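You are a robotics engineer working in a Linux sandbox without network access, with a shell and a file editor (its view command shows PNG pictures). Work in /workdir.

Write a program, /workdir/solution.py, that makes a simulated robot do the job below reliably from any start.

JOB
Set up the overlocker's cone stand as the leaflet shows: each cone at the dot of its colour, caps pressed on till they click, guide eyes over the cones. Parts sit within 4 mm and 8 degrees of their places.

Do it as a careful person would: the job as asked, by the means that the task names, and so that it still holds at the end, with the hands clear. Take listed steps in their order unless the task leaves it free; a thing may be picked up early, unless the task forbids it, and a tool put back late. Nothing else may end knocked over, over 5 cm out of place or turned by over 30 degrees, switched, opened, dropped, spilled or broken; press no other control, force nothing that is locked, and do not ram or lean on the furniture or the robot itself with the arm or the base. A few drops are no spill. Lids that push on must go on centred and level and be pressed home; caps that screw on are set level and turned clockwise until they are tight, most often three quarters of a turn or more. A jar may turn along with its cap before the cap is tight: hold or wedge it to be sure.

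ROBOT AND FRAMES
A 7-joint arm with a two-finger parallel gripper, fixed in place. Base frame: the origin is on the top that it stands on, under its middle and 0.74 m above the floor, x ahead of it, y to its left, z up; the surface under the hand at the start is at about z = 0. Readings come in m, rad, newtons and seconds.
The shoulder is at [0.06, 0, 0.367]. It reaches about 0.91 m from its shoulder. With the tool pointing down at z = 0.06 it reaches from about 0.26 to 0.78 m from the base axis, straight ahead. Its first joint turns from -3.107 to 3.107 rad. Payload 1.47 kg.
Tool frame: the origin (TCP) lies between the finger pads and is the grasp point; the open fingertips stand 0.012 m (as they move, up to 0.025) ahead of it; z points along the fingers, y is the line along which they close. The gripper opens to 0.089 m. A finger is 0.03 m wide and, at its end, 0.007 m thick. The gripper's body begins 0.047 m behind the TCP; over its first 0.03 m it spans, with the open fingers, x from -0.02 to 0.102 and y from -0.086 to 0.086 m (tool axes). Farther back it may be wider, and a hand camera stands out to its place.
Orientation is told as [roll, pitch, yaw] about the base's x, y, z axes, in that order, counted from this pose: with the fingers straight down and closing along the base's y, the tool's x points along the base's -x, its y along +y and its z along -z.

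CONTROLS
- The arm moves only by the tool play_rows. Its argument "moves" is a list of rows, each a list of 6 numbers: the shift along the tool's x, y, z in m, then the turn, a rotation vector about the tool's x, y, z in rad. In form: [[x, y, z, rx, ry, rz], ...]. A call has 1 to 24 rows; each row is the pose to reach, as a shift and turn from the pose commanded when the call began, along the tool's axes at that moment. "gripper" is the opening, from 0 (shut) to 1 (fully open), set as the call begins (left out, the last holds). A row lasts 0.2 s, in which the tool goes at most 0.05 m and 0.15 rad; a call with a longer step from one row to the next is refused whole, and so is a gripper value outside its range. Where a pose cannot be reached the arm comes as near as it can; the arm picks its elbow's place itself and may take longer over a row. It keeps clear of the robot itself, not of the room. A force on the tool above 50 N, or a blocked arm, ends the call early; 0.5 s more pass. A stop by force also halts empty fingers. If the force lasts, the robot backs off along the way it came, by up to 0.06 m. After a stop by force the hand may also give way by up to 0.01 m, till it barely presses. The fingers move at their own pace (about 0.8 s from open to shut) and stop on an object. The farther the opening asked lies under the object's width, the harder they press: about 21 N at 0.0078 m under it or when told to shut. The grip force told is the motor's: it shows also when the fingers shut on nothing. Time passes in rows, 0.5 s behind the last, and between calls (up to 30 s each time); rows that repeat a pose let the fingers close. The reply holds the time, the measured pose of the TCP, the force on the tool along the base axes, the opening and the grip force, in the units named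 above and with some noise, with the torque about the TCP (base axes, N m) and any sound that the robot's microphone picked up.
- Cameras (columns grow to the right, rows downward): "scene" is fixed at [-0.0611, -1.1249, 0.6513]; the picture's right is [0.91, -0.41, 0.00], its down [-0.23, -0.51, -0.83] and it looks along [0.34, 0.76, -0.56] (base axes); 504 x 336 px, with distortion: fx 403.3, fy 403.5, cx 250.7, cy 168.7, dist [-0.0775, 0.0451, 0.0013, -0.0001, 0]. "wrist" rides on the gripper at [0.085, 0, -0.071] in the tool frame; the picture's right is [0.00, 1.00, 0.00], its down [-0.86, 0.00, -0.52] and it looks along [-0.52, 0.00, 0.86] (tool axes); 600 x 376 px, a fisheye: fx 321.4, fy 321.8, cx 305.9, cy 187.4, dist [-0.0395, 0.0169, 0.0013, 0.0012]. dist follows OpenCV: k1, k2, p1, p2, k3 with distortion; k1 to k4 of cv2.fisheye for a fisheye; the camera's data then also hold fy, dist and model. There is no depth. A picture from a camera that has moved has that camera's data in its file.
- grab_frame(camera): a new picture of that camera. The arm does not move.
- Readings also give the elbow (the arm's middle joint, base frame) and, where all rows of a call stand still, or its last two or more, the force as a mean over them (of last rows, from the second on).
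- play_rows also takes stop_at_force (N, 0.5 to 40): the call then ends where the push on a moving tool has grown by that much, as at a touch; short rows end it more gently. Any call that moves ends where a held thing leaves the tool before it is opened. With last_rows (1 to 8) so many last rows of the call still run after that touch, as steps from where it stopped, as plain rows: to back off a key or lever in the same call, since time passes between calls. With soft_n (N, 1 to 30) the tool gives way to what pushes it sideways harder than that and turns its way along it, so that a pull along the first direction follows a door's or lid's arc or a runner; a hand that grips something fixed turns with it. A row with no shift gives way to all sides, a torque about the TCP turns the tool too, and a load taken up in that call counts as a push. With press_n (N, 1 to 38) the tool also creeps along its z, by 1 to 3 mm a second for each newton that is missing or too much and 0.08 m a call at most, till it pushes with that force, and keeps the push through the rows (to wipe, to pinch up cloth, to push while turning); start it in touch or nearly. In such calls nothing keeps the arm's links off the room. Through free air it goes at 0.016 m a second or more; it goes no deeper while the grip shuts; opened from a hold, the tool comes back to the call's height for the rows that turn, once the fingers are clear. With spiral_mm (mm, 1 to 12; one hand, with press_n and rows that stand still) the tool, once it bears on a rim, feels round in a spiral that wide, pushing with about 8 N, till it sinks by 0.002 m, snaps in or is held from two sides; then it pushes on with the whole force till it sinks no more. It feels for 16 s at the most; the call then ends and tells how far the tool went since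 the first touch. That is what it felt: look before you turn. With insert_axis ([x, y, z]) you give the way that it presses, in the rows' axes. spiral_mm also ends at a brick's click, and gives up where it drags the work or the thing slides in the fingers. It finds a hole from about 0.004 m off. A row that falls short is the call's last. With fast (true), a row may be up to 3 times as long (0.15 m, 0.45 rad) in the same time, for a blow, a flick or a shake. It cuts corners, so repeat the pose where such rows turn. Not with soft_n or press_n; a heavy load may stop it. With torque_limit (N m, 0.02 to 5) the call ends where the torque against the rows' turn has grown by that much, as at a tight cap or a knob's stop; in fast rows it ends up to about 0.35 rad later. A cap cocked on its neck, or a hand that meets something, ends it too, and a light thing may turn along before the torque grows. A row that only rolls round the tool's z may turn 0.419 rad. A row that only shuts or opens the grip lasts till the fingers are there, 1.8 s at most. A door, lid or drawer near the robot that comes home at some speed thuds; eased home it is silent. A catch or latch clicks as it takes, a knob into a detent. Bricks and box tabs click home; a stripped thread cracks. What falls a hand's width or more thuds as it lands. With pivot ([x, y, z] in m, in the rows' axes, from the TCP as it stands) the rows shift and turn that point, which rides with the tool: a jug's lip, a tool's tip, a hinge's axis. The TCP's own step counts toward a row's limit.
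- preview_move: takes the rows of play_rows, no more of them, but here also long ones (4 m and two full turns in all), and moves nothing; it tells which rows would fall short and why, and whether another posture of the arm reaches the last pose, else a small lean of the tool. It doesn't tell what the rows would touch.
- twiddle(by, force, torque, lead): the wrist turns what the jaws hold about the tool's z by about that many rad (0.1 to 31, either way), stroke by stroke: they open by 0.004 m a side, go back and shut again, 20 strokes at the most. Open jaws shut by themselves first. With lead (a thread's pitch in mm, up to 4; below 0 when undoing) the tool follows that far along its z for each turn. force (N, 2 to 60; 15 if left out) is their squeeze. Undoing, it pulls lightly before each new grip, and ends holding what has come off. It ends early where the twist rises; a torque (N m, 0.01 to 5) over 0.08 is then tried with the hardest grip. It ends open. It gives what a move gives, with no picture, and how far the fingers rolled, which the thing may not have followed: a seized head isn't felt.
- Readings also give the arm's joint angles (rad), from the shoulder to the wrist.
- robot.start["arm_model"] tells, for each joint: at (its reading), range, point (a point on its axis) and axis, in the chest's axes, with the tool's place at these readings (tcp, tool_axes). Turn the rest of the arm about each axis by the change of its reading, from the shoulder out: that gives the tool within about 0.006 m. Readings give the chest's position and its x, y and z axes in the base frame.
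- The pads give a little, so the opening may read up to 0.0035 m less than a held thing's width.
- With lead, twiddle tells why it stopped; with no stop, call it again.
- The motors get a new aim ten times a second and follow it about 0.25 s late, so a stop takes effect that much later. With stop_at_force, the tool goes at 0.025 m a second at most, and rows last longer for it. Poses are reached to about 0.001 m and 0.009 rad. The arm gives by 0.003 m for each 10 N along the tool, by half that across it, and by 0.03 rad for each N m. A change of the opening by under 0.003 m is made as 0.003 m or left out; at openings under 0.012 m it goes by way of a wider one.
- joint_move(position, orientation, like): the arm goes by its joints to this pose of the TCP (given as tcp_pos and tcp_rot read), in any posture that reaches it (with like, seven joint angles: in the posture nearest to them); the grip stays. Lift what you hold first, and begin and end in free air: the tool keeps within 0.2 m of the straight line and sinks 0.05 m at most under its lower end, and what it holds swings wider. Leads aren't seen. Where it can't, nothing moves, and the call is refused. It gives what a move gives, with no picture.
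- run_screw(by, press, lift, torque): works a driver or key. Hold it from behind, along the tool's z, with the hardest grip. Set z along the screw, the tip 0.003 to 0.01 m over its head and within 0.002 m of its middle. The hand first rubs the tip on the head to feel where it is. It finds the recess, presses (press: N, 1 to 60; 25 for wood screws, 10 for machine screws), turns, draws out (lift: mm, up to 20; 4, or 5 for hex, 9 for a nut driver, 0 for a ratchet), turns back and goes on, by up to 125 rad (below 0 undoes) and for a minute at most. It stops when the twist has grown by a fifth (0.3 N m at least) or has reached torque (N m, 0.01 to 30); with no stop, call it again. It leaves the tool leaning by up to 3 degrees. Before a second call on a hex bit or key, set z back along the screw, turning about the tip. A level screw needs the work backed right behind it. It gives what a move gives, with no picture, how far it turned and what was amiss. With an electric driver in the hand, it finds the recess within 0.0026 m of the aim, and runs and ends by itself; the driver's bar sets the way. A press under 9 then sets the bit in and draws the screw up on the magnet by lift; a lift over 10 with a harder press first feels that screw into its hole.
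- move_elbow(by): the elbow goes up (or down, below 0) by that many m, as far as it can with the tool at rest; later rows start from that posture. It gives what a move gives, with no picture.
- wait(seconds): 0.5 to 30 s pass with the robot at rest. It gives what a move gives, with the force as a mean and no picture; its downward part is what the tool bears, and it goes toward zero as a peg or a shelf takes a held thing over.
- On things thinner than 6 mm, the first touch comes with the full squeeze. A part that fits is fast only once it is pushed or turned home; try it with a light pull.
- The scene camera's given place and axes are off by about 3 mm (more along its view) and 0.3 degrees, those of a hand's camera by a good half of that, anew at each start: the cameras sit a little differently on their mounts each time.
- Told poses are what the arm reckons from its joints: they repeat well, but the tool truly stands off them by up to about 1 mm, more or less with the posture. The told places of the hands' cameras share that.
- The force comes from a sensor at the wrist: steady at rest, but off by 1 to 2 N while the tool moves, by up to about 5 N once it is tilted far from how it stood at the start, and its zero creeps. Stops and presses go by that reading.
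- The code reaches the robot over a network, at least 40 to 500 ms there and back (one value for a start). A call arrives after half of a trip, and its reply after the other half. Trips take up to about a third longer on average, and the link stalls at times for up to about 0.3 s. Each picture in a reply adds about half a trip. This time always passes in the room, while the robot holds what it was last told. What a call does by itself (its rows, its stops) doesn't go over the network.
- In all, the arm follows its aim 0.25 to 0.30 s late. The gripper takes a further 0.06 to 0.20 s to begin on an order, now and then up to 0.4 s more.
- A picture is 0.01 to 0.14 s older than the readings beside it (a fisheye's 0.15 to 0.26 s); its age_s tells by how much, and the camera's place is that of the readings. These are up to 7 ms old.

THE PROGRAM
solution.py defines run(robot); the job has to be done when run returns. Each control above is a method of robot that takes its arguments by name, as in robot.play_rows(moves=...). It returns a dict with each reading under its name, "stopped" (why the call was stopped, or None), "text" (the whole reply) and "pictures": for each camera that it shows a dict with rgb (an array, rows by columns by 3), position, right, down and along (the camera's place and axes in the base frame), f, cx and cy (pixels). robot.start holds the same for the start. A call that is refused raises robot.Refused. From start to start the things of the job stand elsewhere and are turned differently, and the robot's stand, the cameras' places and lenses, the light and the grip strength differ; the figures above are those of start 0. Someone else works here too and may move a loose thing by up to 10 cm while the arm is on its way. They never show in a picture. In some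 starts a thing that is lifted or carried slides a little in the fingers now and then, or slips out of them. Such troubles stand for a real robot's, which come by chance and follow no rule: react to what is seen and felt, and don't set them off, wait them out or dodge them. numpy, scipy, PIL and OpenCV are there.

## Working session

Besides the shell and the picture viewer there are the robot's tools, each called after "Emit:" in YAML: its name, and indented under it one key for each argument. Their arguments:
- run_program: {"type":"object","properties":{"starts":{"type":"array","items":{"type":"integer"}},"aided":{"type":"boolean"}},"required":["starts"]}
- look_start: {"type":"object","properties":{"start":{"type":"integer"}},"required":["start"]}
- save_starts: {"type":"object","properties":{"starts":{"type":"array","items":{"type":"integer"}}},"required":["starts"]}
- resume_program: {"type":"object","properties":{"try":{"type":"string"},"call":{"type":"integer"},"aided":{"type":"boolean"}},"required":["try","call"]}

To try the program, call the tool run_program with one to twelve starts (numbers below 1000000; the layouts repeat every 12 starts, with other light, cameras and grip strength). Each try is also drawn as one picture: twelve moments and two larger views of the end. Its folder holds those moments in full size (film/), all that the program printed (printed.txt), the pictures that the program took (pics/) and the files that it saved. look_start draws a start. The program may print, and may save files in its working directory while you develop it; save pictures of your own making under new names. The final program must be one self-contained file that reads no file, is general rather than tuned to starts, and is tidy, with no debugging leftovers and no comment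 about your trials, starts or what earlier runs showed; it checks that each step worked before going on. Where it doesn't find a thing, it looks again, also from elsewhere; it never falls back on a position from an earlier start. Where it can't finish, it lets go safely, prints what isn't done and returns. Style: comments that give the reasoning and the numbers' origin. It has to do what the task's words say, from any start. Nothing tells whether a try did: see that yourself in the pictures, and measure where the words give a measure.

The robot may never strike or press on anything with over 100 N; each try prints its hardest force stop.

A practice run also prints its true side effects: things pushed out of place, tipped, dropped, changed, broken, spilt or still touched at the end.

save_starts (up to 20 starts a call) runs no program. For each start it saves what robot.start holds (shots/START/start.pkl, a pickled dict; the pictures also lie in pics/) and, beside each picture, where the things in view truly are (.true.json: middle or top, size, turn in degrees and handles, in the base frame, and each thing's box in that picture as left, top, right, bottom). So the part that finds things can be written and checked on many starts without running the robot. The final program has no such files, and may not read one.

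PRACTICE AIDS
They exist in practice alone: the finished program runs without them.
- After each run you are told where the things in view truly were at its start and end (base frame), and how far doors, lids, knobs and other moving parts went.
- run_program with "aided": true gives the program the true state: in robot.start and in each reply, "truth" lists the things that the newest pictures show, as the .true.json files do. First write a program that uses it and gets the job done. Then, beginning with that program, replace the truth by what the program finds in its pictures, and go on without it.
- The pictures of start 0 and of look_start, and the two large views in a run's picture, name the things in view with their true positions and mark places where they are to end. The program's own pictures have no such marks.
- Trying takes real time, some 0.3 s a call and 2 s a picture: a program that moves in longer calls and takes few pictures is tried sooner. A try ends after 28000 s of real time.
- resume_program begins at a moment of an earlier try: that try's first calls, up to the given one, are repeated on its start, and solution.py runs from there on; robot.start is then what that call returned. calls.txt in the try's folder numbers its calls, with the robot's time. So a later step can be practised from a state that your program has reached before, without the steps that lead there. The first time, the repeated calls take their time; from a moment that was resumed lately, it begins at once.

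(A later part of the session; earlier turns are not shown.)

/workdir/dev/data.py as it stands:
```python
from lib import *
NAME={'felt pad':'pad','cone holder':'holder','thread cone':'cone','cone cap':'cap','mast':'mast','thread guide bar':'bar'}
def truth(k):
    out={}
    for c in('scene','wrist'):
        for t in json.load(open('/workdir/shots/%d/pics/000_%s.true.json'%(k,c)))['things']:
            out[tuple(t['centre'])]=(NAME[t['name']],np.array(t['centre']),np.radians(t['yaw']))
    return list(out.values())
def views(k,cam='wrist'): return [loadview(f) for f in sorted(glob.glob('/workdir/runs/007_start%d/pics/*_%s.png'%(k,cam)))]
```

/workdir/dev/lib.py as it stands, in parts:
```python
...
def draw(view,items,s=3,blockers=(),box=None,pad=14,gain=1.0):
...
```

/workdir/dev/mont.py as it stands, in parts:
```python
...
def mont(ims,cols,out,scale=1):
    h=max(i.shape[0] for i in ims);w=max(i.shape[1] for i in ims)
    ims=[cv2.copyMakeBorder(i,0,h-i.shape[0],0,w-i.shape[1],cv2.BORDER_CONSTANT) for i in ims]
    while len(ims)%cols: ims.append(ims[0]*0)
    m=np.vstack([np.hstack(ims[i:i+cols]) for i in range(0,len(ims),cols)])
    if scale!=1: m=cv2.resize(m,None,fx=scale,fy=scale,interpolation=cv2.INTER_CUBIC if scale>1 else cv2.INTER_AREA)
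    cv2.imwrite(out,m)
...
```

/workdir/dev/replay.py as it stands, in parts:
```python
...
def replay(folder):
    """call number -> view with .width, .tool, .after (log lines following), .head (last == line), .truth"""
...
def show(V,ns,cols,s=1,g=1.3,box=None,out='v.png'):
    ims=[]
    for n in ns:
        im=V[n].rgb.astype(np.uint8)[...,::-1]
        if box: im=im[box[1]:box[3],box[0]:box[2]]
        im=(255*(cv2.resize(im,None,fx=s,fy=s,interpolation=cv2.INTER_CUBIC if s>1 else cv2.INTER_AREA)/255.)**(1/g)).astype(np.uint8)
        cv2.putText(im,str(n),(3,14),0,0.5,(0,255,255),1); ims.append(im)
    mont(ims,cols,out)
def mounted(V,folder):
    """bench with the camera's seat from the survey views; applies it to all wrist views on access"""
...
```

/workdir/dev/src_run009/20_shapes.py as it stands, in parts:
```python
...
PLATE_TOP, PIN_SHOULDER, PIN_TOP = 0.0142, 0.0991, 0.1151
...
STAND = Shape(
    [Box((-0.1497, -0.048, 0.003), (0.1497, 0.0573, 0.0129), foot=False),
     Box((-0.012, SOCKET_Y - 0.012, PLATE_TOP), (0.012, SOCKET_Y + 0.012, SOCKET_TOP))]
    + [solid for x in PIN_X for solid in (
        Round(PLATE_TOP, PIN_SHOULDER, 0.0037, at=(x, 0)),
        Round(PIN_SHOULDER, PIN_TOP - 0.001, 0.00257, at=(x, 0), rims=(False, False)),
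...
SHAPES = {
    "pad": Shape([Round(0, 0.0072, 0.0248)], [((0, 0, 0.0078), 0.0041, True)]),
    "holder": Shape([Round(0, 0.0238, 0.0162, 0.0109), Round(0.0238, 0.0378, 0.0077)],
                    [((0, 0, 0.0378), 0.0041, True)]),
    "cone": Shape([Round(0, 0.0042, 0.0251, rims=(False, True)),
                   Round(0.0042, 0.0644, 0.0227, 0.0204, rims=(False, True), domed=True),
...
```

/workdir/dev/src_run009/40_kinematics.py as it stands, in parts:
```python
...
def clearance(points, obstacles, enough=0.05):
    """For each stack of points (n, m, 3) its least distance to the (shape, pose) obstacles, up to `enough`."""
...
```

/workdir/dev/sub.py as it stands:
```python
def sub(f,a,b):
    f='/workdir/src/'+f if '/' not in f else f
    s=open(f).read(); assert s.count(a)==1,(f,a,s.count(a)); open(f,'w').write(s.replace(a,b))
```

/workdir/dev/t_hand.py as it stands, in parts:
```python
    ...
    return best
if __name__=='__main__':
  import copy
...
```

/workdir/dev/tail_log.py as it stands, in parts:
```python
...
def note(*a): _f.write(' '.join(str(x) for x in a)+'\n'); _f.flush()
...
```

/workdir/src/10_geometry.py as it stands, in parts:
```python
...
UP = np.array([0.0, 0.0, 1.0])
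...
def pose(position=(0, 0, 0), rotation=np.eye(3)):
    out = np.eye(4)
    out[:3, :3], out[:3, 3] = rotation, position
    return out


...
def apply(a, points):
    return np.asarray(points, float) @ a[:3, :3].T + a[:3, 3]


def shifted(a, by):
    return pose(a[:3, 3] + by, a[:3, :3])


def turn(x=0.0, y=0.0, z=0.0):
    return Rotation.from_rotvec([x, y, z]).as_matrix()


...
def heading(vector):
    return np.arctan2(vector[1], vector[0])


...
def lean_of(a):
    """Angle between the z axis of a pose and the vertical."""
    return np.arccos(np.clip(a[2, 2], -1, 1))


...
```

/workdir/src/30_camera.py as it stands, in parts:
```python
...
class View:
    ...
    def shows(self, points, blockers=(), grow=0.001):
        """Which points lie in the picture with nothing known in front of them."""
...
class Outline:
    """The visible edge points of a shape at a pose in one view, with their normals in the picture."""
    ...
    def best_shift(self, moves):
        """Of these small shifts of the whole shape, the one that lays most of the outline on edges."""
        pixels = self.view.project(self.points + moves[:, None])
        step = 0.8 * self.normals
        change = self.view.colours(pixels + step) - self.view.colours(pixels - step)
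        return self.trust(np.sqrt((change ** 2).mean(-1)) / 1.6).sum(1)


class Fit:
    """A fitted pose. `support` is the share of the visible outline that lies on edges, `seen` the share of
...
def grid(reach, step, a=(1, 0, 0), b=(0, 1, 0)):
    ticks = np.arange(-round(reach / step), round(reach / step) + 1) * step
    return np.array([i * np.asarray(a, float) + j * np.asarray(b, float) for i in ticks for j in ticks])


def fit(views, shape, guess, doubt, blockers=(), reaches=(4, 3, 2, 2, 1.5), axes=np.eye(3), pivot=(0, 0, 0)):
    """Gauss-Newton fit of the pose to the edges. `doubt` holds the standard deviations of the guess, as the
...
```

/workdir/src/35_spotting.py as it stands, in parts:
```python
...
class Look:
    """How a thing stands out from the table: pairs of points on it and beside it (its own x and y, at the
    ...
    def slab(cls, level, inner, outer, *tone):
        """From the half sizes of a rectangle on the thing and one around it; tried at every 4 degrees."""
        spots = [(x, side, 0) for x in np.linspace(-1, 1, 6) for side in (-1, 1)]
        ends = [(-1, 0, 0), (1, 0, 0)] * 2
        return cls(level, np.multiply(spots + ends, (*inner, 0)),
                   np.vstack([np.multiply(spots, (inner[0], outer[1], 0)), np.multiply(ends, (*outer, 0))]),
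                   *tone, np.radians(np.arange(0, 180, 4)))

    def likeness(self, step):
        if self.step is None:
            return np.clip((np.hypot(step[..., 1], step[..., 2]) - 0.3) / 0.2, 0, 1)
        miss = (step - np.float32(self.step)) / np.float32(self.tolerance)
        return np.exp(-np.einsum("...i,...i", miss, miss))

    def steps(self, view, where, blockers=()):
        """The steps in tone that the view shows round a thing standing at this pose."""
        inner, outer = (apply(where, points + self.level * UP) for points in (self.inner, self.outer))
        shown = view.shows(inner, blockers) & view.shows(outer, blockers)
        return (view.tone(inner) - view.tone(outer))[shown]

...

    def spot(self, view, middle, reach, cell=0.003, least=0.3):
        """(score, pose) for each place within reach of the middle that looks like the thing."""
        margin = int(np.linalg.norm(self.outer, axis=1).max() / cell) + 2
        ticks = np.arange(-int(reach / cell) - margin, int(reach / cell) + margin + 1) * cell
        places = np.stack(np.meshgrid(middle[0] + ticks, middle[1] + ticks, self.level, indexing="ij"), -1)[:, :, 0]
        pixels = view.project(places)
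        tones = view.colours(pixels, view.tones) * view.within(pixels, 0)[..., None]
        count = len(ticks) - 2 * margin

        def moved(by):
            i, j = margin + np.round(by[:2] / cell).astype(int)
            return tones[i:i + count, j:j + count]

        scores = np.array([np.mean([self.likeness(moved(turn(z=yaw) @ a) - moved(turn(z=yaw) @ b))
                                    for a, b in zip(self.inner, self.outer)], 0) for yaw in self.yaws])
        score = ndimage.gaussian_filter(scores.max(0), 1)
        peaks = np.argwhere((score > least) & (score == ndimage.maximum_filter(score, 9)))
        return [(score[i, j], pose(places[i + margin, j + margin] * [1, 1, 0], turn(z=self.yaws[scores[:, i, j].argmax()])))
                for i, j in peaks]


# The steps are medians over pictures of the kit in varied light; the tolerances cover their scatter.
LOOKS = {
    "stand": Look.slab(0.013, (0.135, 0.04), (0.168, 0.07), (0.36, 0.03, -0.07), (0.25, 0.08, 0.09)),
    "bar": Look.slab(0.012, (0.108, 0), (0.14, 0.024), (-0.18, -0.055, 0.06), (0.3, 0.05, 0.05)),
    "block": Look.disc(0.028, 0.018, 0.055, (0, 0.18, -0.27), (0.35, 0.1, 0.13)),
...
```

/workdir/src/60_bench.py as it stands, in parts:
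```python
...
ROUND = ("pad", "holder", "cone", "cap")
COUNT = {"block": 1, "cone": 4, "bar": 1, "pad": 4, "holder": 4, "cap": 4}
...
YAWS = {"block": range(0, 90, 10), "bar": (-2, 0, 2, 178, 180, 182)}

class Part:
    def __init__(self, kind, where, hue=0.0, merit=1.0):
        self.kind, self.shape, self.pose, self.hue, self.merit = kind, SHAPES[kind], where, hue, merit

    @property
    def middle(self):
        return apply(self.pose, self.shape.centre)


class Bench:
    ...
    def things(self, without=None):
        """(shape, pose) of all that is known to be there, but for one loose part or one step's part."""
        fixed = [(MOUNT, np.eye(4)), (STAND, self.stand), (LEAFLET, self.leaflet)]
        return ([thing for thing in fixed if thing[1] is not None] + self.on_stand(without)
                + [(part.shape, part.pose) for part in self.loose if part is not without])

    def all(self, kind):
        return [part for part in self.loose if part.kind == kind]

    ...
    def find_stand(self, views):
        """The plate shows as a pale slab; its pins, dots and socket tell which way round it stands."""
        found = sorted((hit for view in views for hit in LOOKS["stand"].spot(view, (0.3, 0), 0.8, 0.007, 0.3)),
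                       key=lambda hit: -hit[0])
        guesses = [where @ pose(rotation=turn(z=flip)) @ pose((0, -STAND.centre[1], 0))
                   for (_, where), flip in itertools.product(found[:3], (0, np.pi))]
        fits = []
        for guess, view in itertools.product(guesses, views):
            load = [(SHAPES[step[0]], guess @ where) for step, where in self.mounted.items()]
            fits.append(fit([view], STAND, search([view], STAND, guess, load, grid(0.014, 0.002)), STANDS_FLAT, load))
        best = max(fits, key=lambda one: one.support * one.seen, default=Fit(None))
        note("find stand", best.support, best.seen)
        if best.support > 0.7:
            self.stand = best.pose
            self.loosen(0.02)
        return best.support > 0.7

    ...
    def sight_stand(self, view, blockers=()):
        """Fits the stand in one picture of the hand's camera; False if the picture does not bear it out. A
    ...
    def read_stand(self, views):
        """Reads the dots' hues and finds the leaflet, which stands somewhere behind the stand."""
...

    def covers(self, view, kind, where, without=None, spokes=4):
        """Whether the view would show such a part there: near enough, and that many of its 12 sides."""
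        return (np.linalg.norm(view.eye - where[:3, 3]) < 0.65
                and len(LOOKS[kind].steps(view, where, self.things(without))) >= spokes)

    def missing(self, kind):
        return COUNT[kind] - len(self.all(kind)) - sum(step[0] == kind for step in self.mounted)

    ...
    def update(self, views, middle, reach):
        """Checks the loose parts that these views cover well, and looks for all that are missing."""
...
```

```bash
cd /workdir && cat dev/tail_log.py dev/exp_drop.py dev/replay.py dev/t_drop.py dev/lib.py dev/summ.py dev/seg.sh dev/sub.py; ls runs
```

```text
# ---- dev logging
import json, time
_f=open('log.txt','w'); _t=open('truth.jsonl','w')
def note(*a): _f.write(' '.join(str(x) for x in a)+'\n'); _f.flush()
np.set_printoptions(precision=4,suppress=True,linewidth=220)
_STD=('t','tcp_pos','tcp_rot','contact_force','width','grip_force','joint angles','stopped','text','pictures','truth','moment','elbow','chest position','chest axes','arm_model',"joints allow a turn about the tool's z of",'taken','mean force')
class Spy:
    def __init__(s,r): s._r=r; s.start=r.start; s.Refused=r.Refused; s.n=0
    def __getattr__(s,k):
        def f(**kw):
            try: o=getattr(s._r,k)(**kw)
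            except Exception as e: note('  !',k,'refused',e); raise
            s.n+=1
            if k=='grab_frame' and o.get('truth'): _t.write(json.dumps({'n':s.n,'truth':o['truth']})+'\n'); _t.flush()
            opt={a:(round(b,3) if isinstance(b,float) else b) for a,b in kw.items() if a not in('moves','position','orientation','like','insert_axis')}
            ex={a:b for a,b in o.items() if a not in _STD}
            if 'tcp_pos' in o: note(' ',s.n,k,len(kw.get('moves',[])),opt or '',o['t'],o['tcp_pos'],o['tcp_rot'],'F',o.get('mean force',o['contact_force']),'w',o['width'],o['grip_force'],'q',np.round(o['joint angles'],2),(o['stopped'] or '')[:110],ex or '')
            else: note(' ',s.n,k,opt or '',ex or '')
            return o
        return f
_run=run
def run(robot):
    try: _run(robot)
    except Exception:
        import traceback; note(traceback.format_exc()); print('CRASH',traceback.format_exc()[-300:])


def run(robot):
    import traceback
    robot=Spy(robot); job=Job(robot); arm,bench=job.arm,job.bench
    rng=np.random.default_rng(int(abs(arm.tool[0,3])*1e5))
    job.survey()
    steps=[s for k in ('cone','holder','cap','bar','mast') for s in STEPS if s[0]==k]+[('pad',0),('pad',3)]
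    bench.mounted={}
    for step in steps:
        try:
            job.tried=[]; kind=step[0]
            if kind=='bar': bench.mounted['mast',None]=pose((0,SOCKET_Y,PLATE_TOP))
            seat=bench.stand@bench.seat(step)
            early=rng.random()<0.25 and kind!='mast'
            if early:
                w=job.withdraw
                def wd(by=0.06):
                    job.withdraw=w
                    if by!=0.06: return w(by)
                    s=shifted(arm.aim,0.004*UP); way=[s]+straight(s,backed(s,0.06),0.02); k=rng.integers(2,4)
                    arm.play(way[:k],rest=0); arm.play(way[k:],gripper=share_of(job.load.grip.width+0.004)); return True
                job.withdraw=wd
            try: job.fetch(step)
            except Setback as e:
                note('!! fetch',e)
                if not job.load: continue
            finally: bench.mounted={}
            load=job.load
            if not early:
                stack=next(placings(arm.chain,kind,load.hold,seat,ENTRIES[kind],bench.things()))
                path=route(arm,stack[-1],job.hull(),bench.things())
                k=int(rng.integers(1,max(2,len(path)-1)))
                arm.play(path[:k],rest=0); arm.play(path[k:],gripper=share_of(load.grip.width+0.004))
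            where=(arm.tool@load.hold)[:3,3]
            note('== dropped',kind,'early' if early else (k,len(path)),load.part.pose[:3,3],where)
            job.load=None; arm.grip(load.grip.open); arm.go(shifted(arm.aim,0.08*UP)); robot.wait(seconds=3)
            list(job.tour([(load.part.pose[:3,3]+where)/2*[1,1,0]],(-0.8,0.8)))
        except Exception: note(traceback.format_exc())
    robot.grab_frame(camera='scene')
    list(job.tour(job.along_stand((-0.34,-0.12,0.12,0.34))))
from lib import *
import re
def nums(s): return np.array([float(x) for x in re.findall(r'-?\d+\.\d*(?:e-?\d+)?',s)])
class Lazy(dict):
    def __missing__(s,n):
        f,cam,w,tool,head,after,tr=s.info[n]
        if tool is None and cam=='wrist': tool=View(pic(f)).told@inverse(CAM_IN_TOOL)
        v=View(pic(f),[(fingers(w),tool)] if cam=='wrist' else []); v.name=f; v.width=w; v.tool=tool; v.head=head; v.after=after; v.truth=tr; v.n=n
        if cam=='wrist' and hasattr(s,'mount'): v.pose=v.told@s.mount
        s[n]=v; return v
def replay(folder):
    """call number -> view with .width, .tool, .after (log lines following), .head (last == line), .truth"""
    if not folder.startswith('/'): folder='/workdir/runs/'+folder
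    fs=sorted(glob.glob(folder+'/pics/*.png'),key=lambda f:int(f.split('/')[-1].split('_')[0])); fs=[f for f in fs if '/000_' not in f]
    out=Lazy(); out.info={}; w=0.0888; head=''; tool=None; after=[]; T={}
    if os.path.exists(folder+'/truth.jsonl'):
        for l in open(folder+'/truth.jsonl'): d=json.loads(l); T[d['n']]=d['truth']
    for l in open(folder+'/log.txt'):
        m=re.search(r' \d+\.\d (\[[^\]]*\]) (\[[^\]]*\]) F .* w ([0-9.]+)',l)
        if m: w=float(m[3]); tool=pose(eval(m[1]),Rotation.from_euler('xyz',eval(m[2])).as_matrix()@DOWN)
        if l.startswith('=='): head=l
        if 'grab_frame' in l and len(out.info)<len(fs):
            n=int(l.split()[0]); after=[]; out.info[n]=(fs[len(out.info)],'wrist' if 'wrist' in l else 'scene',w,tool,head,after,T.get(n))
        else: after.append(l)
    return out
def tr(v,name): 
    T=v.truth['things'] if isinstance(v.truth,dict) else v.truth or []
    return [(t['centre'],t['yaw'],t['tilt']) for t in T if name in t['name']]
def show(V,ns,cols,s=1,g=1.3,box=None,out='v.png'):
    ims=[]
    for n in ns:
        im=V[n].rgb.astype(np.uint8)[...,::-1]
        if box: im=im[box[1]:box[3],box[0]:box[2]]
        im=(255*(cv2.resize(im,None,fx=s,fy=s,interpolation=cv2.INTER_CUBIC if s>1 else cv2.INTER_AREA)/255.)**(1/g)).astype(np.uint8)
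        cv2.putText(im,str(n),(3,14),0,0.5,(0,255,255),1); ims.append(im)
    mont(ims,cols,out)
def mounted(V,folder):
    """bench with the camera's seat from the survey views; applies it to all wrist views on access"""
    f='/workdir/dev/cache/%s.pkl'%folder; os.makedirs('/workdir/dev/cache',exist_ok=True)
    b=Bench()
    if os.path.exists(f): b.mount,b.stand,b.doubt=pickle.load(open(f,'rb'))
    else:
        ns=[n for n,i in V.info.items() if i[4]=='']
        b.find_stand([V[n] for n in ns[:2]])
        for n in ns[2:8]: b.sight_stand(V[n])
        pickle.dump((b.mount,b.stand,b.doubt),open(f,'wb'))
    V.clear(); V.mount=b.mount; return b
from replay import *
NM={'pad':'felt pad','holder':'cone holder','cone':'thread cone','cap':'cone cap','mast':'mast','bar':'guide bar'}
for f in sorted(sum([glob.glob('/workdir/runs/%s*'%a) for a in sys.argv[1:]],[])):
    V=replay(f); seen=set(); prev=[]; print(f[-11:])
    for n,(fn,cam,w,tool,head,after,T) in V.info.items():
        if head.startswith('== dropped') and head not in seen and T:
            seen.add(head); kind=head.split()[2]; x=nums(head)[-6:]
            th=[t for t in T if NM[kind] in t['name']]
            old=[np.array(t['centre']) for t in prev if NM[kind] in t['name']]
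            new=[t for t in th if all(np.linalg.norm(np.array(t['centre'])-o)>0.003 for o in old)] or sorted(th,key=lambda t:np.linalg.norm(np.array(t['centre'][:2])-x[:2]))[:1]
            t=min(new,key=lambda t:np.linalg.norm(np.array(t['centre'][:2])-x[:2])) if new else None
            print(' ',n,' '.join(head.split()[2:5]).split('[')[0],None if t is None else 'd=%.0f z=%.3f tilt=%d'%(1e3*np.linalg.norm(np.array(t['centre'][:2])-x[:2]),t['centre'][2],t['tilt']))
        if T and not head.startswith('== dropped') or T and head in seen: prev=prev+T if not head.startswith('== dropped') else prev+T
import glob,json,os,sys,pickle,time
_files=sorted(glob.glob('/workdir/src/*.py'))
def note(*a): pass
for _f in _files: exec(compile(open(_f).read(),_f,'exec'))
from mont import mont
np.set_printoptions(precision=4,suppress=True,linewidth=200)
def pic(png):
    d=json.load(open(png[:-4]+'.json')); d['rgb']=cv2.imread(png)[...,::-1].copy(); return d
_a=np.array([-0.5164,0,0.8564]);_a/=np.linalg.norm(_a)
CAM_IN_TOOL=pose([0.085,0,-0.071],np.array([[0,1,0],np.cross(_a,[0,1,0]),_a]).T)
def loadview(png,width=0.0888):
    v=View(pic(png)); v.name=png
    if v.fisheye:
        v.tool=v.told@inverse(CAM_IN_TOOL)
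        if 'fingers' in globals(): v.hand=[(fingers(width),v.tool)]
    return v
def runview(run,n,width=0.0888,cam='wrist'): return loadview(glob.glob('/workdir/runs/%03d_*/pics/%03d_%s.png'%(run,n,cam))[0],width)
def draw(view,items,s=3,blockers=(),box=None,pad=14,gain=1.0):
    im=cv2.resize(view.rgb.astype(np.uint8)[...,::-1],None,fx=s,fy=s,interpolation=cv2.INTER_CUBIC)
    im=(255*(im/255.)**(1/gain)).astype(np.uint8); allp=[]
    for shape,where in items:
        o=Outline(view,shape,where,[b for b in blockers if b[1] is not where])
        if not len(o.points): continue
        m,t=o.nearest_edges(1.5); allp.append(o.pixels)
        for p,mm,tt in zip(o.pixels,m,t):
            c=(0,255,0) if tt>0.1 and abs(mm)<1 else (0,0,255)
            cv2.circle(im,tuple(int(round(x)) for x in (p+.5)*s-.5),1 if s>2 else 0,c,-1)
    if box and allp:
        P=np.vstack(allp);lo=np.maximum(P.min(0)-pad,0).astype(int)*s;hi=(P.max(0)+pad).astype(int)*s
        im=im[lo[1]:hi[1],lo[0]:hi[0]]
    return im
import sys,re,glob,numpy as np
def nums(s): return [float(x) for x in re.findall(r'-?\d+\.\d*(?:e-?\d+)?',s)]
for f in sorted(sum([glob.glob('/workdir/runs/%s*/log.txt'%a) for a in sys.argv[1:]],[])):
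    print('#',f.split('/')[-2]); cur=''
    for l in open(f):
        n=nums(l)
        if l.startswith('== fetch'):
            if cur: print(cur)
            cur='%s t%.1f'%(l.split()[2],n[-2])
        elif l.startswith('in hand:'): cur+=' |%.2f/%.2f/%.2f'%tuple(n[:3])+(' SL(%.1f %.1f)'%(n[3],n[5]) if np.hypot(n[3],n[5])>2 else '')
        elif l.startswith('   shows'): cur+=' sh%.2f'%n[0]
        elif l.startswith('peck'): cur+='.'
        elif l.startswith('pin off'): cur+=' off%.1f'%np.hypot(n[0],n[1])
        elif l.startswith('foot'): cur+=' F%.0f'%n[2]
        elif l.startswith('spiral'): cur+=' S(%.1f,%.1f,%.0f)'%tuple(n[:3])
        elif l.startswith('seated'): cur+=' seat%.2f'%n[0]
        elif l.startswith('pressed'): cur+=' P%s:%.1f:%s'%(l.split()[1],n[2],l.split()[-1])
        elif l.startswith('cap top'): cur+=' top%.1f'%n[2]
        elif l.startswith('!!'): cur+=' !!'
    print(cur[:400])
#!/bin/sh
# seg.sh folder 'start regex' nth count [width]
n=$(grep -n "$2" /workdir/runs/$1/log.txt | sed -n "$3p" | cut -d: -f1)
sed -n "$n,$((n+$4))p" /workdir/runs/$1/log.txt | sed -E "s/ q \[[^]]*\]//; s/\{'every row is in reach': ''\}/ok/; s/play_rows/rows/; s/grab_frame \{'camera': '([a-z]*)'\}/pic \1/; s/\{'stop_at_force': ([0-9.]*)\}/feel\1/; s/: the force on the tool.*//; s/; the commanded pose is now the measured o[a-z]*//; s/the tool went since the first touch/went/; s/, /,/g; s/  */ /g" | grep -v "preview_move ok" | cut -c1-${5:-170}
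def sub(f,a,b):
    f='/workdir/src/'+f if '/' not in f else f
    s=open(f).read(); assert s.count(a)==1,(f,a,s.count(a)); open(f,'w').write(s.replace(a,b))
002_start0
003_start0
004_start0
005_start0
006_start0
007_start0
007_start1
007_start10
007_start11
007_start2
007_start3
007_start4
007_start5
007_start6
007_start7
007_start8
007_start9
008_start0
009_start1
009_start2
009_start3
010_start4
010_start5
010_start6
010_start7
011_start10
011_start8
011_start9
```

```bash
cd /workdir && rm -rf dev/src_run010 && cp -r src dev/src_run010 && cat dev/t_det.py && cat > dev/t_state.py <<'E'
from replay import *
for f in sys.argv[1:]:
    V=replay(f); ns=list(V.info); print(f,len(ns),ns[-6:])
    T={}
    for n in ns[-5:]:
        for t in V.info[n][6] or []:
            T[(t['name'],tuple(np.round(t['centre'],2)))]=t
    for t in T.values():
        if t['tilt']>1.5 or (t.get('foot_top_z') or [0])[0]>0.002: print('  ',t['name'],t['centre'],t['yaw'],t['tilt'],t.get('foot_top_z'))
    print({t['name'] for t in T.values()})
E
cd dev && python3 t_state.py 011_start8 011_start9 011_start10 010_start4 010_start6
```

```text
from data import *
import sys
for k in map(int,sys.argv[1:]):
    V=views(k); S=views(k,'scene')[0]; t=time.time(); b=Bench(); T=truth(k)
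    ok=b.find_stand([S,V[0]]); sg=[b.sight_stand(v) for v in V]
    for v in V: v.pose=v.told@b.mount
    b.read_stand(V[2:]); b.update(V[2:],b.stand[:3,3],0.55)
    pickle.dump((b.stand,b.leaflet,b.hues,[(p.kind,p.pose,p.hue) for p in b.loose]),open('bench%d.pkl'%k,'wb'))
    errs={}
    for p in b.loose:
        c=[np.linalg.norm(x[1][:2]-p.middle[:2]) for x in T if x[0]==p.kind]
        if c: errs.setdefault(p.kind,[]).append(round(min(c)*1e3,1))
    print(k,round(time.time()-t),ok,sum(sg),len(sg),{q:b.missing(q) for q in COUNT if b.missing(q)},{a:float(max(e)) for a,e in errs.items()},np.degrees(b.hues).round(),np.degrees([p.hue for p in b.all('cone')]).round(),flush=True)
011_start8 52 [272, 273, 276, 279, 282, 285]
   cone holder [0.238, -0.084, 0.012] 132.0 103 [-0.01, 0.034]
   thread cone [0.647, -0.244, 0.022] -47.0 94 [-0.01, 0.054]
   cone holder [0.599, -0.326, 0.012] 140.0 103 [-0.009, 0.033]
   thread cone [0.526, -0.21, 0.028] 133.0 109 [-0.015, 0.072]
   thread cone [0.555, -0.131, 0.052] -66.0 0 [0.014, 0.09]
   thread cone [0.425, 0.302, 0.022] 25.0 94 [-0.015, 0.06]
   mast [0.747, -0.45, 0.13] -34.0 0 [0.03, 0.23]
{'mast', 'cone cap', 'felt pad', 'cone holder', 'thread cone', 'thread guide bar'}
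011_start9 55 [298, 299, 302, 305, 308, 311]
   thread cone [0.35, -0.301, 0.022] -33.0 94 [-0.01, 0.054]
   felt pad [0.314, -0.204, 0.018] -134.0 0 [0.014, 0.022]
   thread cone [0.614, -0.297, 0.022] 99.0 94 [-0.011, 0.056]
   mast [0.225, -0.244, 0.009] -123.0 87 [0.0, 0.019]
   thread guide bar [0.402, -0.092, 0.03] -166.0 90 [0.0, 0.06]
{'mast', 'cone cap', 'felt pad', 'cone holder', 'thread cone', 'thread guide bar'}
011_start10 55 [302, 303, 306, 309, 312, 315]
   felt pad [0.498, 0.342, 0.021] 62.0 49 [-0.005, 0.047]
   cone holder [0.296, 0.115, 0.012] -97.0 103 [-0.01, 0.035]
   thread cone [0.564, 0.118, 0.022] 148.0 94 [-0.015, 0.059]
   thread cone [0.433, 0.152, 0.052] -145.0 0 [0.014, 0.09]
   cone holder [0.241, -0.03, 0.027] -134.0 0 [0.008, 0.046]
   mast [0.539, 0.132, 0.013] -20.0 86 [0.0, 0.026]
   thread guide bar [0.424, 0.228, 0.021] -111.0 171 [0.0, 0.042]
   cone cap [0.544, 0.273, 0.025] 176.0 112 [0.002, 0.048]
{'mast', 'cone cap', 'felt pad', 'cone holder', 'thread cone', 'thread guide bar'}
010_start4 123 [572, 576, 582, 586, 592, 596]
   felt pad [0.298, -0.24, 0.018] -75.0 0 [0.014, 0.022]
   cone holder [0.299, -0.24, 0.041] -38.0 0 [0.022, 0.06]
   thread cone [0.3, -0.24, 0.06] -77.0 0 [0.022, 0.098]
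   felt pad [0.299, -0.312, 0.018] -116.0 0 [0.014, 0.022]
   cone holder [0.3, -0.312, 0.041] -56.0 0 [0.022, 0.06]
   thread cone [0.3, -0.311, 0.06] -108.0 0 [0.022, 0.098]
   felt pad [0.301, -0.456, 0.018] -160.0 0 [0.014, 0.022]
   cone holder [0.301, -0.456, 0.041] -142.0 0 [0.022, 0.06]
   thread cone [0.301, -0.383, 0.06] -116.0 0 [0.022, 0.098]
   felt pad [0.3, -0.383, 0.018] -35.0 0 [0.014, 0.022]
   cone holder [0.301, -0.384, 0.041] -57.0 0 [0.022, 0.06]
   thread cone [0.301, -0.456, 0.06] -114.0 0 [0.022, 0.098]
   mast [0.342, -0.464, 0.019] 125.0 90 [0.014, 0.024]
   thread guide bar [0.334, -0.337, 0.076] -91.0 90 [0.046, 0.106]
   cone cap [0.301, -0.456, 0.109] -171.0 0 [0.099, 0.119]
   cone cap [0.299, -0.24, 0.109] -136.0 0 [0.099, 0.119]
{'mast', 'cone cap', 'felt pad', 'cone holder', 'thread cone', 'thread guide bar'}
010_start6 104 [426, 429, 433, 438, 441, 445]
   felt pad [0.453, -0.03, 0.018] -78.0 0 [0.014, 0.022]
   cone holder [0.504, -0.082, 0.041] -17.0 0 [0.022, 0.06]
   thread cone [0.454, -0.031, 0.06] -49.0 0 [0.022, 0.098]
   felt pad [0.555, -0.132, 0.018] -56.0 0 [0.014, 0.022]
   cone holder [0.555, -0.133, 0.041] -25.0 0 [0.022, 0.06]
   thread cone [0.504, -0.082, 0.06] -108.0 0 [0.022, 0.098]
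   felt pad [0.504, -0.081, 0.018] -65.0 0 [0.014, 0.022]
   cone holder [0.453, -0.031, 0.041] 15.0 0 [0.022, 0.06]
   felt pad [0.606, -0.183, 0.018] -57.0 0 [0.014, 0.022]
   cone holder [0.606, -0.183, 0.041] -5.0 0 [0.022, 0.06]
   thread cone [0.607, -0.183, 0.06] -55.0 0 [0.022, 0.098]
   mast [0.559, -0.077, 0.114] 45.0 0 [0.014, 0.214]
   cone cap [0.504, -0.081, 0.109] -39.0 0 [0.099, 0.119]
   cone cap [0.555, -0.132, 0.109] -126.0 0 [0.099, 0.119]
   thread guide bar [0.544, -0.091, 0.243] -45.0 0 [0.234, 0.252]
   thread guide bar [0.545, -0.092, 0.209] -45.0 0 [0.2, 0.218]
{'mast', 'cone cap', 'felt pad', 'cone holder', 'thread cone', 'thread guide bar'}
```

```bash
cd /workdir/dev && cat > t_v.py <<'E'
from replay import *
V=replay('011_start10'); show(V,[306,309,312,315],2,s=1,g=1.3)
E
python3 t_v.py
```

```text
(no output)
```

View /workdir/dev/v.png

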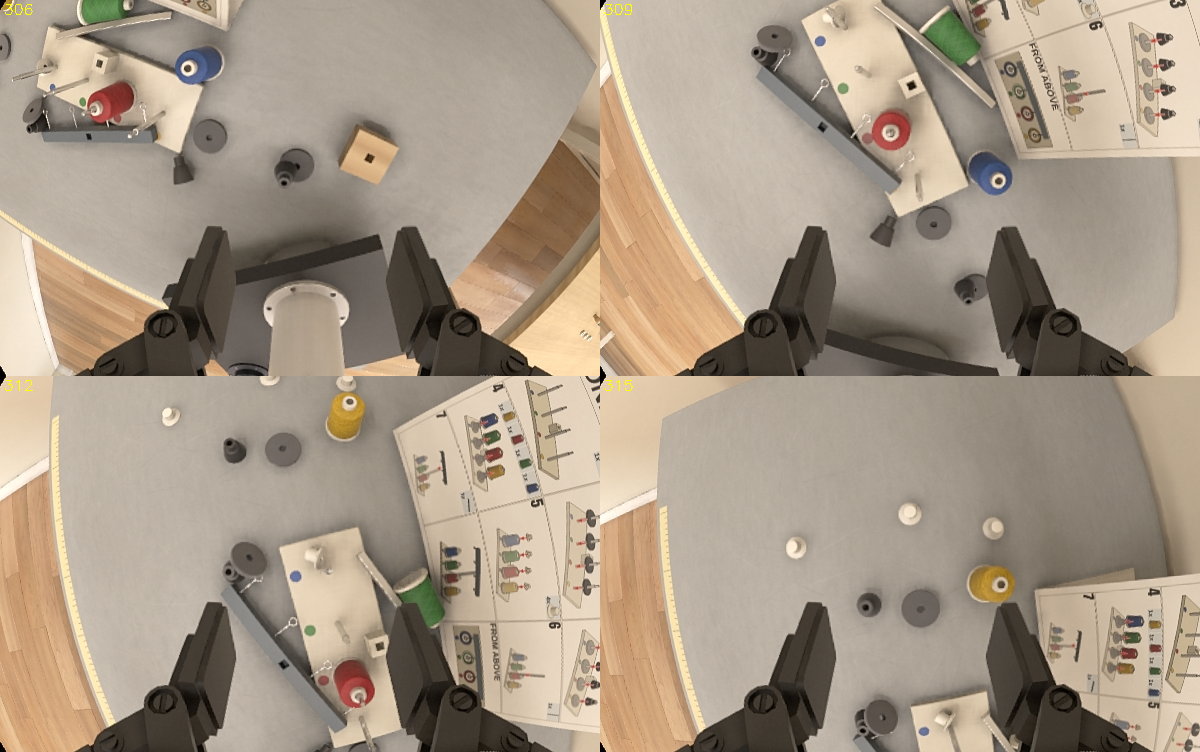

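```bash
cd /workdir/dev && cat > ed1.py <<'E'
from sub import sub
sub('35_spotting.py','''    def likeness(self, step):
        if self.step is None:
            return np.clip((np.hypot(step[..., 1], step[..., 2]) - 0.3) / 0.2, 0, 1)
        miss = (step - np.float32(self.step)) / np.float32(self.tolerance)
        return np.exp(-np.einsum("...i,...i", miss, miss))
''','''    def likeness(self, step, anywhere=False):
        """From 0 to 1. With `anywhere`, a dark thing may also lie on the stand's pale plate."""
        if self.step is None:
            return np.clip((np.hypot(step[..., 1], step[..., 2]) - 0.3) / 0.2, 0, 1)
        miss = (step - np.float32(self.step)) / np.float32(self.tolerance)
        like = np.exp(-np.einsum("...i,...i", miss, miss))
        return np.maximum(like, self.likeness(step + np.float32(PALE))) if anywhere and self.step[0] < 0 else like
''')
sub('35_spotting.py','def spot(self, view, middle, reach, cell=0.003, least=0.3):','def spot(self, view, middle, reach, cell, anywhere=False):')
sub('35_spotting.py','moved(turn(z=yaw) @ b))\n','moved(turn(z=yaw) @ b), anywhere)\n')
sub('35_spotting.py','(score > least)','(score > 0.3)')
sub('35_spotting.py','''LOOKS = {
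    "stand": Look.slab(0.013, (0.135, 0.04), (0.168, 0.07), (0.36, 0.03, -0.07), (0.25, 0.08, 0.09)),
''','''PALE = (0.36, 0.03, -0.07)
LOOKS = {
    "stand": Look.slab(0.013, (0.135, 0.04), (0.168, 0.07), PALE, (0.25, 0.08, 0.09)),
    "mast": Look.slab(0.01, (0.085, 0), (0.115, 0.012), (0.25, 0.01, -0.03), (0.2, 0.08, 0.08)),
''')
sub('60_bench.py','(0.3, 0), 0.8, 0.007, 0.3))','(0.3, 0), 0.8, 0.007))')
sub('60_bench.py','''

class Part:
    def __init__(self, kind, where, hue=0.0, merit=1.0):
        self.kind, self.shape, self.pose, self.hue, self.merit = kind, SHAPES[kind], where, hue, merit
''','''# The ways in which a part can come to rest, the handiest first. Cones, holders and caps lie on two rims of
# unlike size. The bar also rests on its end, on its back with the eyes up, and upside down.
RESTS = {kind: [turn(*spin) for spin in spins] for kind, spins in {
    "pad": [(0, 0, 0), (0, np.pi / 2, 0)],
    "holder": [(0, 0, 0), (0, 1.79, 0), (0, np.pi, 0)],
    "cone": [(0, 0, 0), (0, 1.65, 0), (0, np.pi, 0)],
    "cap": [(0, 0, 0), (0, 1.96, 0), (0, np.pi, 0)],
    "mast": [(0, np.pi / 2, 0), (0, 0, 0)],
    "bar": [(0, 0, 0), (0, np.pi / 2, 0), (-np.pi / 2, 0, 0), (np.pi, 0, 0)]}.items()}


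def laid(shape, rotation, over, level=0.0):
    """The pose at which the shape, so turned, has its middle over a place and its lowest point at a level."""
    corner = np.r_[(over[:2] - (rotation @ shape.centre)[:2]), level - (shape.skin @ rotation[2]).min()]
    return pose(corner, rotation)


class Part:
    """A loose part. It is `astray` when it does not stand upright on the bare table, or the mast in its block."""

    def __init__(self, kind, where, hue=0.0, merit=1.0, astray=False):
        self.kind, self.shape, self.pose = kind, SHAPES[kind], where
        self.hue, self.merit, self.astray = hue, merit, astray
''')
sub('60_bench.py','''    def covers(self''','''    def fit_fallen(self, kind, guess, views, doubt, without=None):
        """Fits a part at any lean. A round part's turn about its own axis does not show, and stays."""
        shape = SHAPES[kind]
        doubt = [doubt] * 3 + [doubt / shape.radius] * 2 + [1e-5 if kind in ROUND else 30 * doubt]
        if kind == "bar":
            doubt[3] = doubt[5]
            doubt[5] = doubt[4]
        return fit(views, shape, guess, doubt, self.things(without), axes=guess[:3, :3], pivot=shape.centre)

    def confirm_fallen(self, kind, guess, views):
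        """The part that lies near the guess, at rest in any way, on the table or on something low."""
        shape, blockers, over = SHAPES[kind], self.things(), guess[:3, 3] + 0.025 * UP
        views = sorted((view for view in views if view.shows(over[None], blockers)[0]),
                       key=lambda view: np.linalg.norm(view.eye - over))[:3]
        if len(views) < 2:
            return None
        raised = clearance(guess[None, None, :3, 3], blockers, 0.2)[0] < shape.radius
        moves = grid(0.016, 0.002, guess[:3, 0] * (1 if kind in ROUND else 2), guess[:3, 1])
        guesses = []
        for rest, level in itertools.product(RESTS[kind], (0, PLATE_TOP / 2, PLATE_TOP) if raised else (0,)):
            yaws = YAWS["bar"] if kind not in ROUND else range(0, 360, 15) if abs(rest[2, 2]) < 0.9 else (0,)
            for yaw in np.radians(yaws):
                where = laid(shape, guess[:3, :3] @ turn(z=yaw) @ rest, over, level)
                outlines = [one for one in (Outline(view, shape, where, blockers) for view in views) if len(one.points)]
                if outlines:
                    # A pose that is mostly hidden must not win by its few points.
                    score = sum(one.best_shift(moves) for one in outlines) / sum(len(one.points) + 0.2 * one.all for one in outlines)
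                    guesses.append((score.max(), shifted(where, moves[score.argmax()])))
        guesses.sort(key=lambda one: -one[0])
        found = max((self.fit_fallen(kind, where, views, 0.005) for _, where in guesses[:6]),
                    key=lambda one: one.support * min(1, one.seen + 0.4), default=Fit(guess))
        part = Part(kind, found.pose, merit=found.support, astray=True)
        note("   fallen", kind, guess[:2, 3], part.middle, "lean %.0f" % np.degrees(lean_of(found.pose)), len(views), "support %.2f seen %.2f" % (found.support, found.seen), "low %.1f" % (1e3 * apply(found.pose, shape.skin)[:, 2].min()))
        part.seen = found.seen
        return part

    def covers(self''')
E
python3 ed1.py && cat > t_fall.py <<'E'
from replay import *
NM={'pad':'felt pad','holder':'cone holder','cone':'thread cone','cap':'cone cap','mast':'mast','bar':'guide bar'}
def scene(f):
    V=replay(f); b=mounted(V,f); ns=[n for n in V.info if V.info[n][1]=='wrist'][-4:]; vs=[V[n] for n in ns]
    for v in vs: b.sight_stand(v)
    T={}
    for n in list(V.info)[-5:]:
        for t in V.info[n][6] or []: T[(t['name'],tuple(np.round(t['centre'],2)))]=t
    b.read_stand(vs)
    return V,b,vs,list(T.values())
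if __name__=='__main__':
  for f in sys.argv[1:]:
    V,b,vs,T=scene(f); b.update(vs,b.stand[:3,3],0.6); b.loose=[p for p in b.loose if p.kind!='mast']
    print(f,{k:b.missing(k) for k in COUNT})
    for p in b.loose:
        if p.kind=='block': continue
        t=min((t for t in T if NM[p.kind] in t['name']),key=lambda t:np.linalg.norm(t['centre']-p.middle)); d=np.linalg.norm(t['centre']-p.middle)
        if d>0.004 or t['tilt']>2: print(' false upright',p.kind,p.middle,round(d,3),t['tilt'],p.merit); b.loose.remove(p)
    for kind in NM:
        if kind!='mast' and not b.missing(kind): continue
        t0=time.time(); hits=sorted((h for v in vs for h in LOOKS[kind].spot(v,b.stand[:3,3],0.5,0.004 if kind in('bar','mast') else 0.003,True)),key=lambda h:-h[0]); t1=time.time()
        tried=[]; out=[]
        for s,g in hits:
            c=g[:3,3]+0.025*UP
            if len(tried)<10 and all(np.linalg.norm(c-o)>0.015 for o in tried) and clearance(c[None,None],[x for x in b.things() if x[0] is not STAND])[0]>0.006:
                tried.append(c); p=b.confirm_fallen(kind,g,vs)
                if p:
                    t=min((t for t in T if NM[kind] in t['name']),key=lambda t:np.linalg.norm(t['centre']-p.middle)); d=np.linalg.norm(t['centre']-p.middle)
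                    out.append('%s%.2f/%.2f/%.2f'%('*' if d<0.012 else '',s,p.merit,p.seen)+(' (d%.1f %d:%d)'%(d*1e3,np.degrees(lean_of(p.pose)),t['tilt']) if d<0.012 else ''))
        print(' ',kind,len(hits),'%.0f+%.0fs'%(t1-t0,time.time()-t1),', '.join(out),flush=True)
E
(python3 t_fall.py 011_start8 011_start9 > o1.txt 2>&1 &  python3 t_fall.py 011_start10 > o2.txt 2>&1; wait); cat o1.txt o2.txt
```

```text
011_start8 {'block': 0, 'cone': 3, 'bar': 0, 'pad': 0, 'holder': 2, 'cap': 0}
 false upright cone [ 0.5535 -0.1267  0.0378] 0.015 0 1.5382191439984376
 false upright cap [0.3381 0.2923 0.01  ] 0.226 0 1.7557570812522725
  holder 54 0+1s *0.79/0.84/1.00 (d0.9 104:103), *0.51/0.84/1.00 (d1.0 103:103)
  cone 37 0+6s *1.00/0.65/1.00 (d1.1 100:109), *0.99/0.71/0.97 (d3.2 90:94), *0.99/0.93/0.88 (d1.1 97:94), *0.86/0.87/0.60 (d4.2 0:0), *0.64/0.94/0.97 (d1.2 98:94), 0.50/0.47/1.00, 0.41/0.56/0.87, 0.40/0.43/0.97
  cap 72 0+2s 0.77/0.91/1.00, 0.44/0.61/0.51, 0.42/0.39/0.48, 0.38/0.77/0.35, 0.38/0.48/1.00
  mast 671 3+1s 0.41/0.09/0.76, 0.41/0.45/0.62
011_start9 {'block': 0, 'cone': 2, 'bar': 1, 'pad': 1, 'holder': 0, 'cap': 0}
 false upright cap [ 0.8498 -0.1942  0.01  ] 0.166 0 1.871518741680097
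  pad 15 0+2s 0.92/0.34/0.86, *0.91/0.77/0.30 (d0.9 12:0), *0.79/0.85/0.84 (d0.9 4:0)
  cone 15 0+2s *1.00/0.93/1.00 (d3.2 99:94), *0.97/0.87/1.00 (d0.7 95:94), 0.33/0.50/0.96, 0.32/0.36/0.94
  cap 106 0+3s 0.62/0.55/0.36, 0.47/0.59/0.40, 0.45/0.57/0.32, 0.42/0.33/0.56, 0.41/0.73/0.33
  mast 751 3+1s 0.44/0.15/0.73, 0.43/0.65/0.75
  bar 32 6+10s *0.64/0.85/0.94 (d1.2 90:90), *0.41/0.86/0.94 (d1.4 90:90), 0.40/0.71/0.84, *0.40/0.83/0.94 (d1.0 90:90), 0.38/0.28/0.85, 0.37/0.55/1.00, 0.36/0.67/0.84, 0.34/0.64/0.54
011_start10 {'block': 0, 'cone': 2, 'bar': 0, 'pad': 1, 'holder': 1, 'cap': 1}
 false upright bar [0.4203 0.2292 0.0089] 0.013 171 1.5153442304451148
 false upright holder [ 0.2371 -0.0276  0.0189] 0.009 0 1.2745505928993226
 false upright cap [0.7924 0.3596 0.01  ] 0.263 112 1.5627425282429426
  pad 19 0+5s *0.92/1.00/0.14 (d1.2 12:0), *0.82/0.93/0.34 (d1.0 11:0), *0.53/0.67/0.70 (d5.2 7:0), *0.38/0.69/0.87 (d1.1 17:49), *0.33/0.67/0.86 (d0.8 25:49), 0.32/0.47/0.77, *0.31/0.69/0.87 (d1.1 17:49), 0.31/0.55/0.64
  holder 63 0+1s *0.69/0.82/1.00 (d0.8 0:0), *0.64/0.93/1.00 (d0.4 104:103), 0.52/0.09/1.00, 0.51/0.09/1.00
  cone 38 0+2s *0.99/0.92/0.72 (d3.9 97:94), *0.94/0.91/0.85 (d0.6 0:0), 0.36/0.45/0.65
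  cap 57 0+2s 0.52/0.61/0.39, 0.43/0.52/0.50, 0.38/0.14/1.00
  mast 578 3+0s 
  bar 23 6+6s *0.64/0.90/0.98 (d3.8 169:171), 0.40/0.68/0.96, 0.34/0.71/0.93, 0.34/0.71/0.93
```

```bash
cd /workdir/dev && cat > t_m.py <<'E'
from t_fall import *
from data import truth
for f,k in (('011_start8',8),('011_start9',9),('011_start10',10)): print([np.round(x[1],2) for x in truth(k) if x[0]=='cap'])
ims=[]
for f in ('011_start9','011_start10','011_start8'):
    V,b,vs,T=scene(f); t=[t for t in T if t['name']=='mast'][-1]; best=[]
    for yaw in range(0,360,6):
        g=laid(SHAPES['mast'],turn(z=np.radians(yaw))@turn(y=np.radians(t['tilt'])),np.array(t['centre'])); g[2,3]+=t['centre'][2]-apply(g,SHAPES['mast'].centre)[2]
        best.append((sum(Outline(v,SHAPES['mast'],g,b.things()).best_shift(np.zeros((1,3)))[0] for v in vs if len(Outline(v,SHAPES['mast'],g,b.things()).points)),yaw,g))
    _,yaw,g=max(best,key=lambda x:x[0]); F=b.fit_fallen('mast',g,vs,0.005); print(f,yaw,t['yaw'],F.support,F.seen,np.degrees(lean_of(F.pose)),apply(F.pose,SHAPES['mast'].centre)-t['centre'])
    m=apply(F.pose,SHAPES['mast'].centre); P=pose(m-[0,0,0.005],turn(z=heading(F.pose[:3,2])))
    for v in vs:
        s=LOOKS['mast'].steps(v,P,b.things())
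        if len(s): print('   ',len(s),np.percentile(s[:,0],[20,50,80]),np.median(s,0)[1:],LOOKS['mast'].likeness(s).mean())
    ims.append(cv2.resize(draw(vs[1],[(SHAPES['mast'],F.pose)],2,b.things(),box=True,pad=30),(400,400)))
mont(ims,3,'v.png')
E
python3 t_m.py
```

```text
[array([ 0.21, -0.06,  0.01]), array([0.21, 0.1 , 0.01])]
[array([ 0.73, -0.06,  0.01]), array([ 0.82, -0.03,  0.01])]
[array([0.51, 0.55, 0.01]), array([0.62, 0.57, 0.01])]
011_start9 324 -123.0 0.8217391304347826 0.4197080291970803 88.16865283430666 [ 0.0006 -0.0001  0.0076]
    16 [0.6138 1.0086 1.1326] [ 0.0151 -0.0066] 0.033266727
    6 [-0.061   0.1781  0.2902] [ 0.0253 -0.038 ] 0.27013895
011_start10 246 -20.0 0.9757575757575757 0.5564924114671164 91.8689461329626 [0.0019 0.0008 0.0007]
    16 [-0.1249  0.3983  0.5353] [ 0.0482 -0.0654] 0.082741916
    13 [0.0158 0.4231 0.5356] [ 0.0247 -0.0563] 0.089759365
    6 [-0.0773  0.3548  0.8158] [ 0.0037 -0.003 ] 0.06377145
011_start8 54 -34.0 0.7955555555555556 0.4098360655737705 0.7653751245235095 [ 0.001  -0.0014 -0.0045]
    16 [-0.169  -0.0458  0.0212] [-0.007   0.0034] 0.09514218
    3 [-0.8113 -0.7328 -0.7328] [ 0.1076 -0.1194] 1.4045558e-12
```

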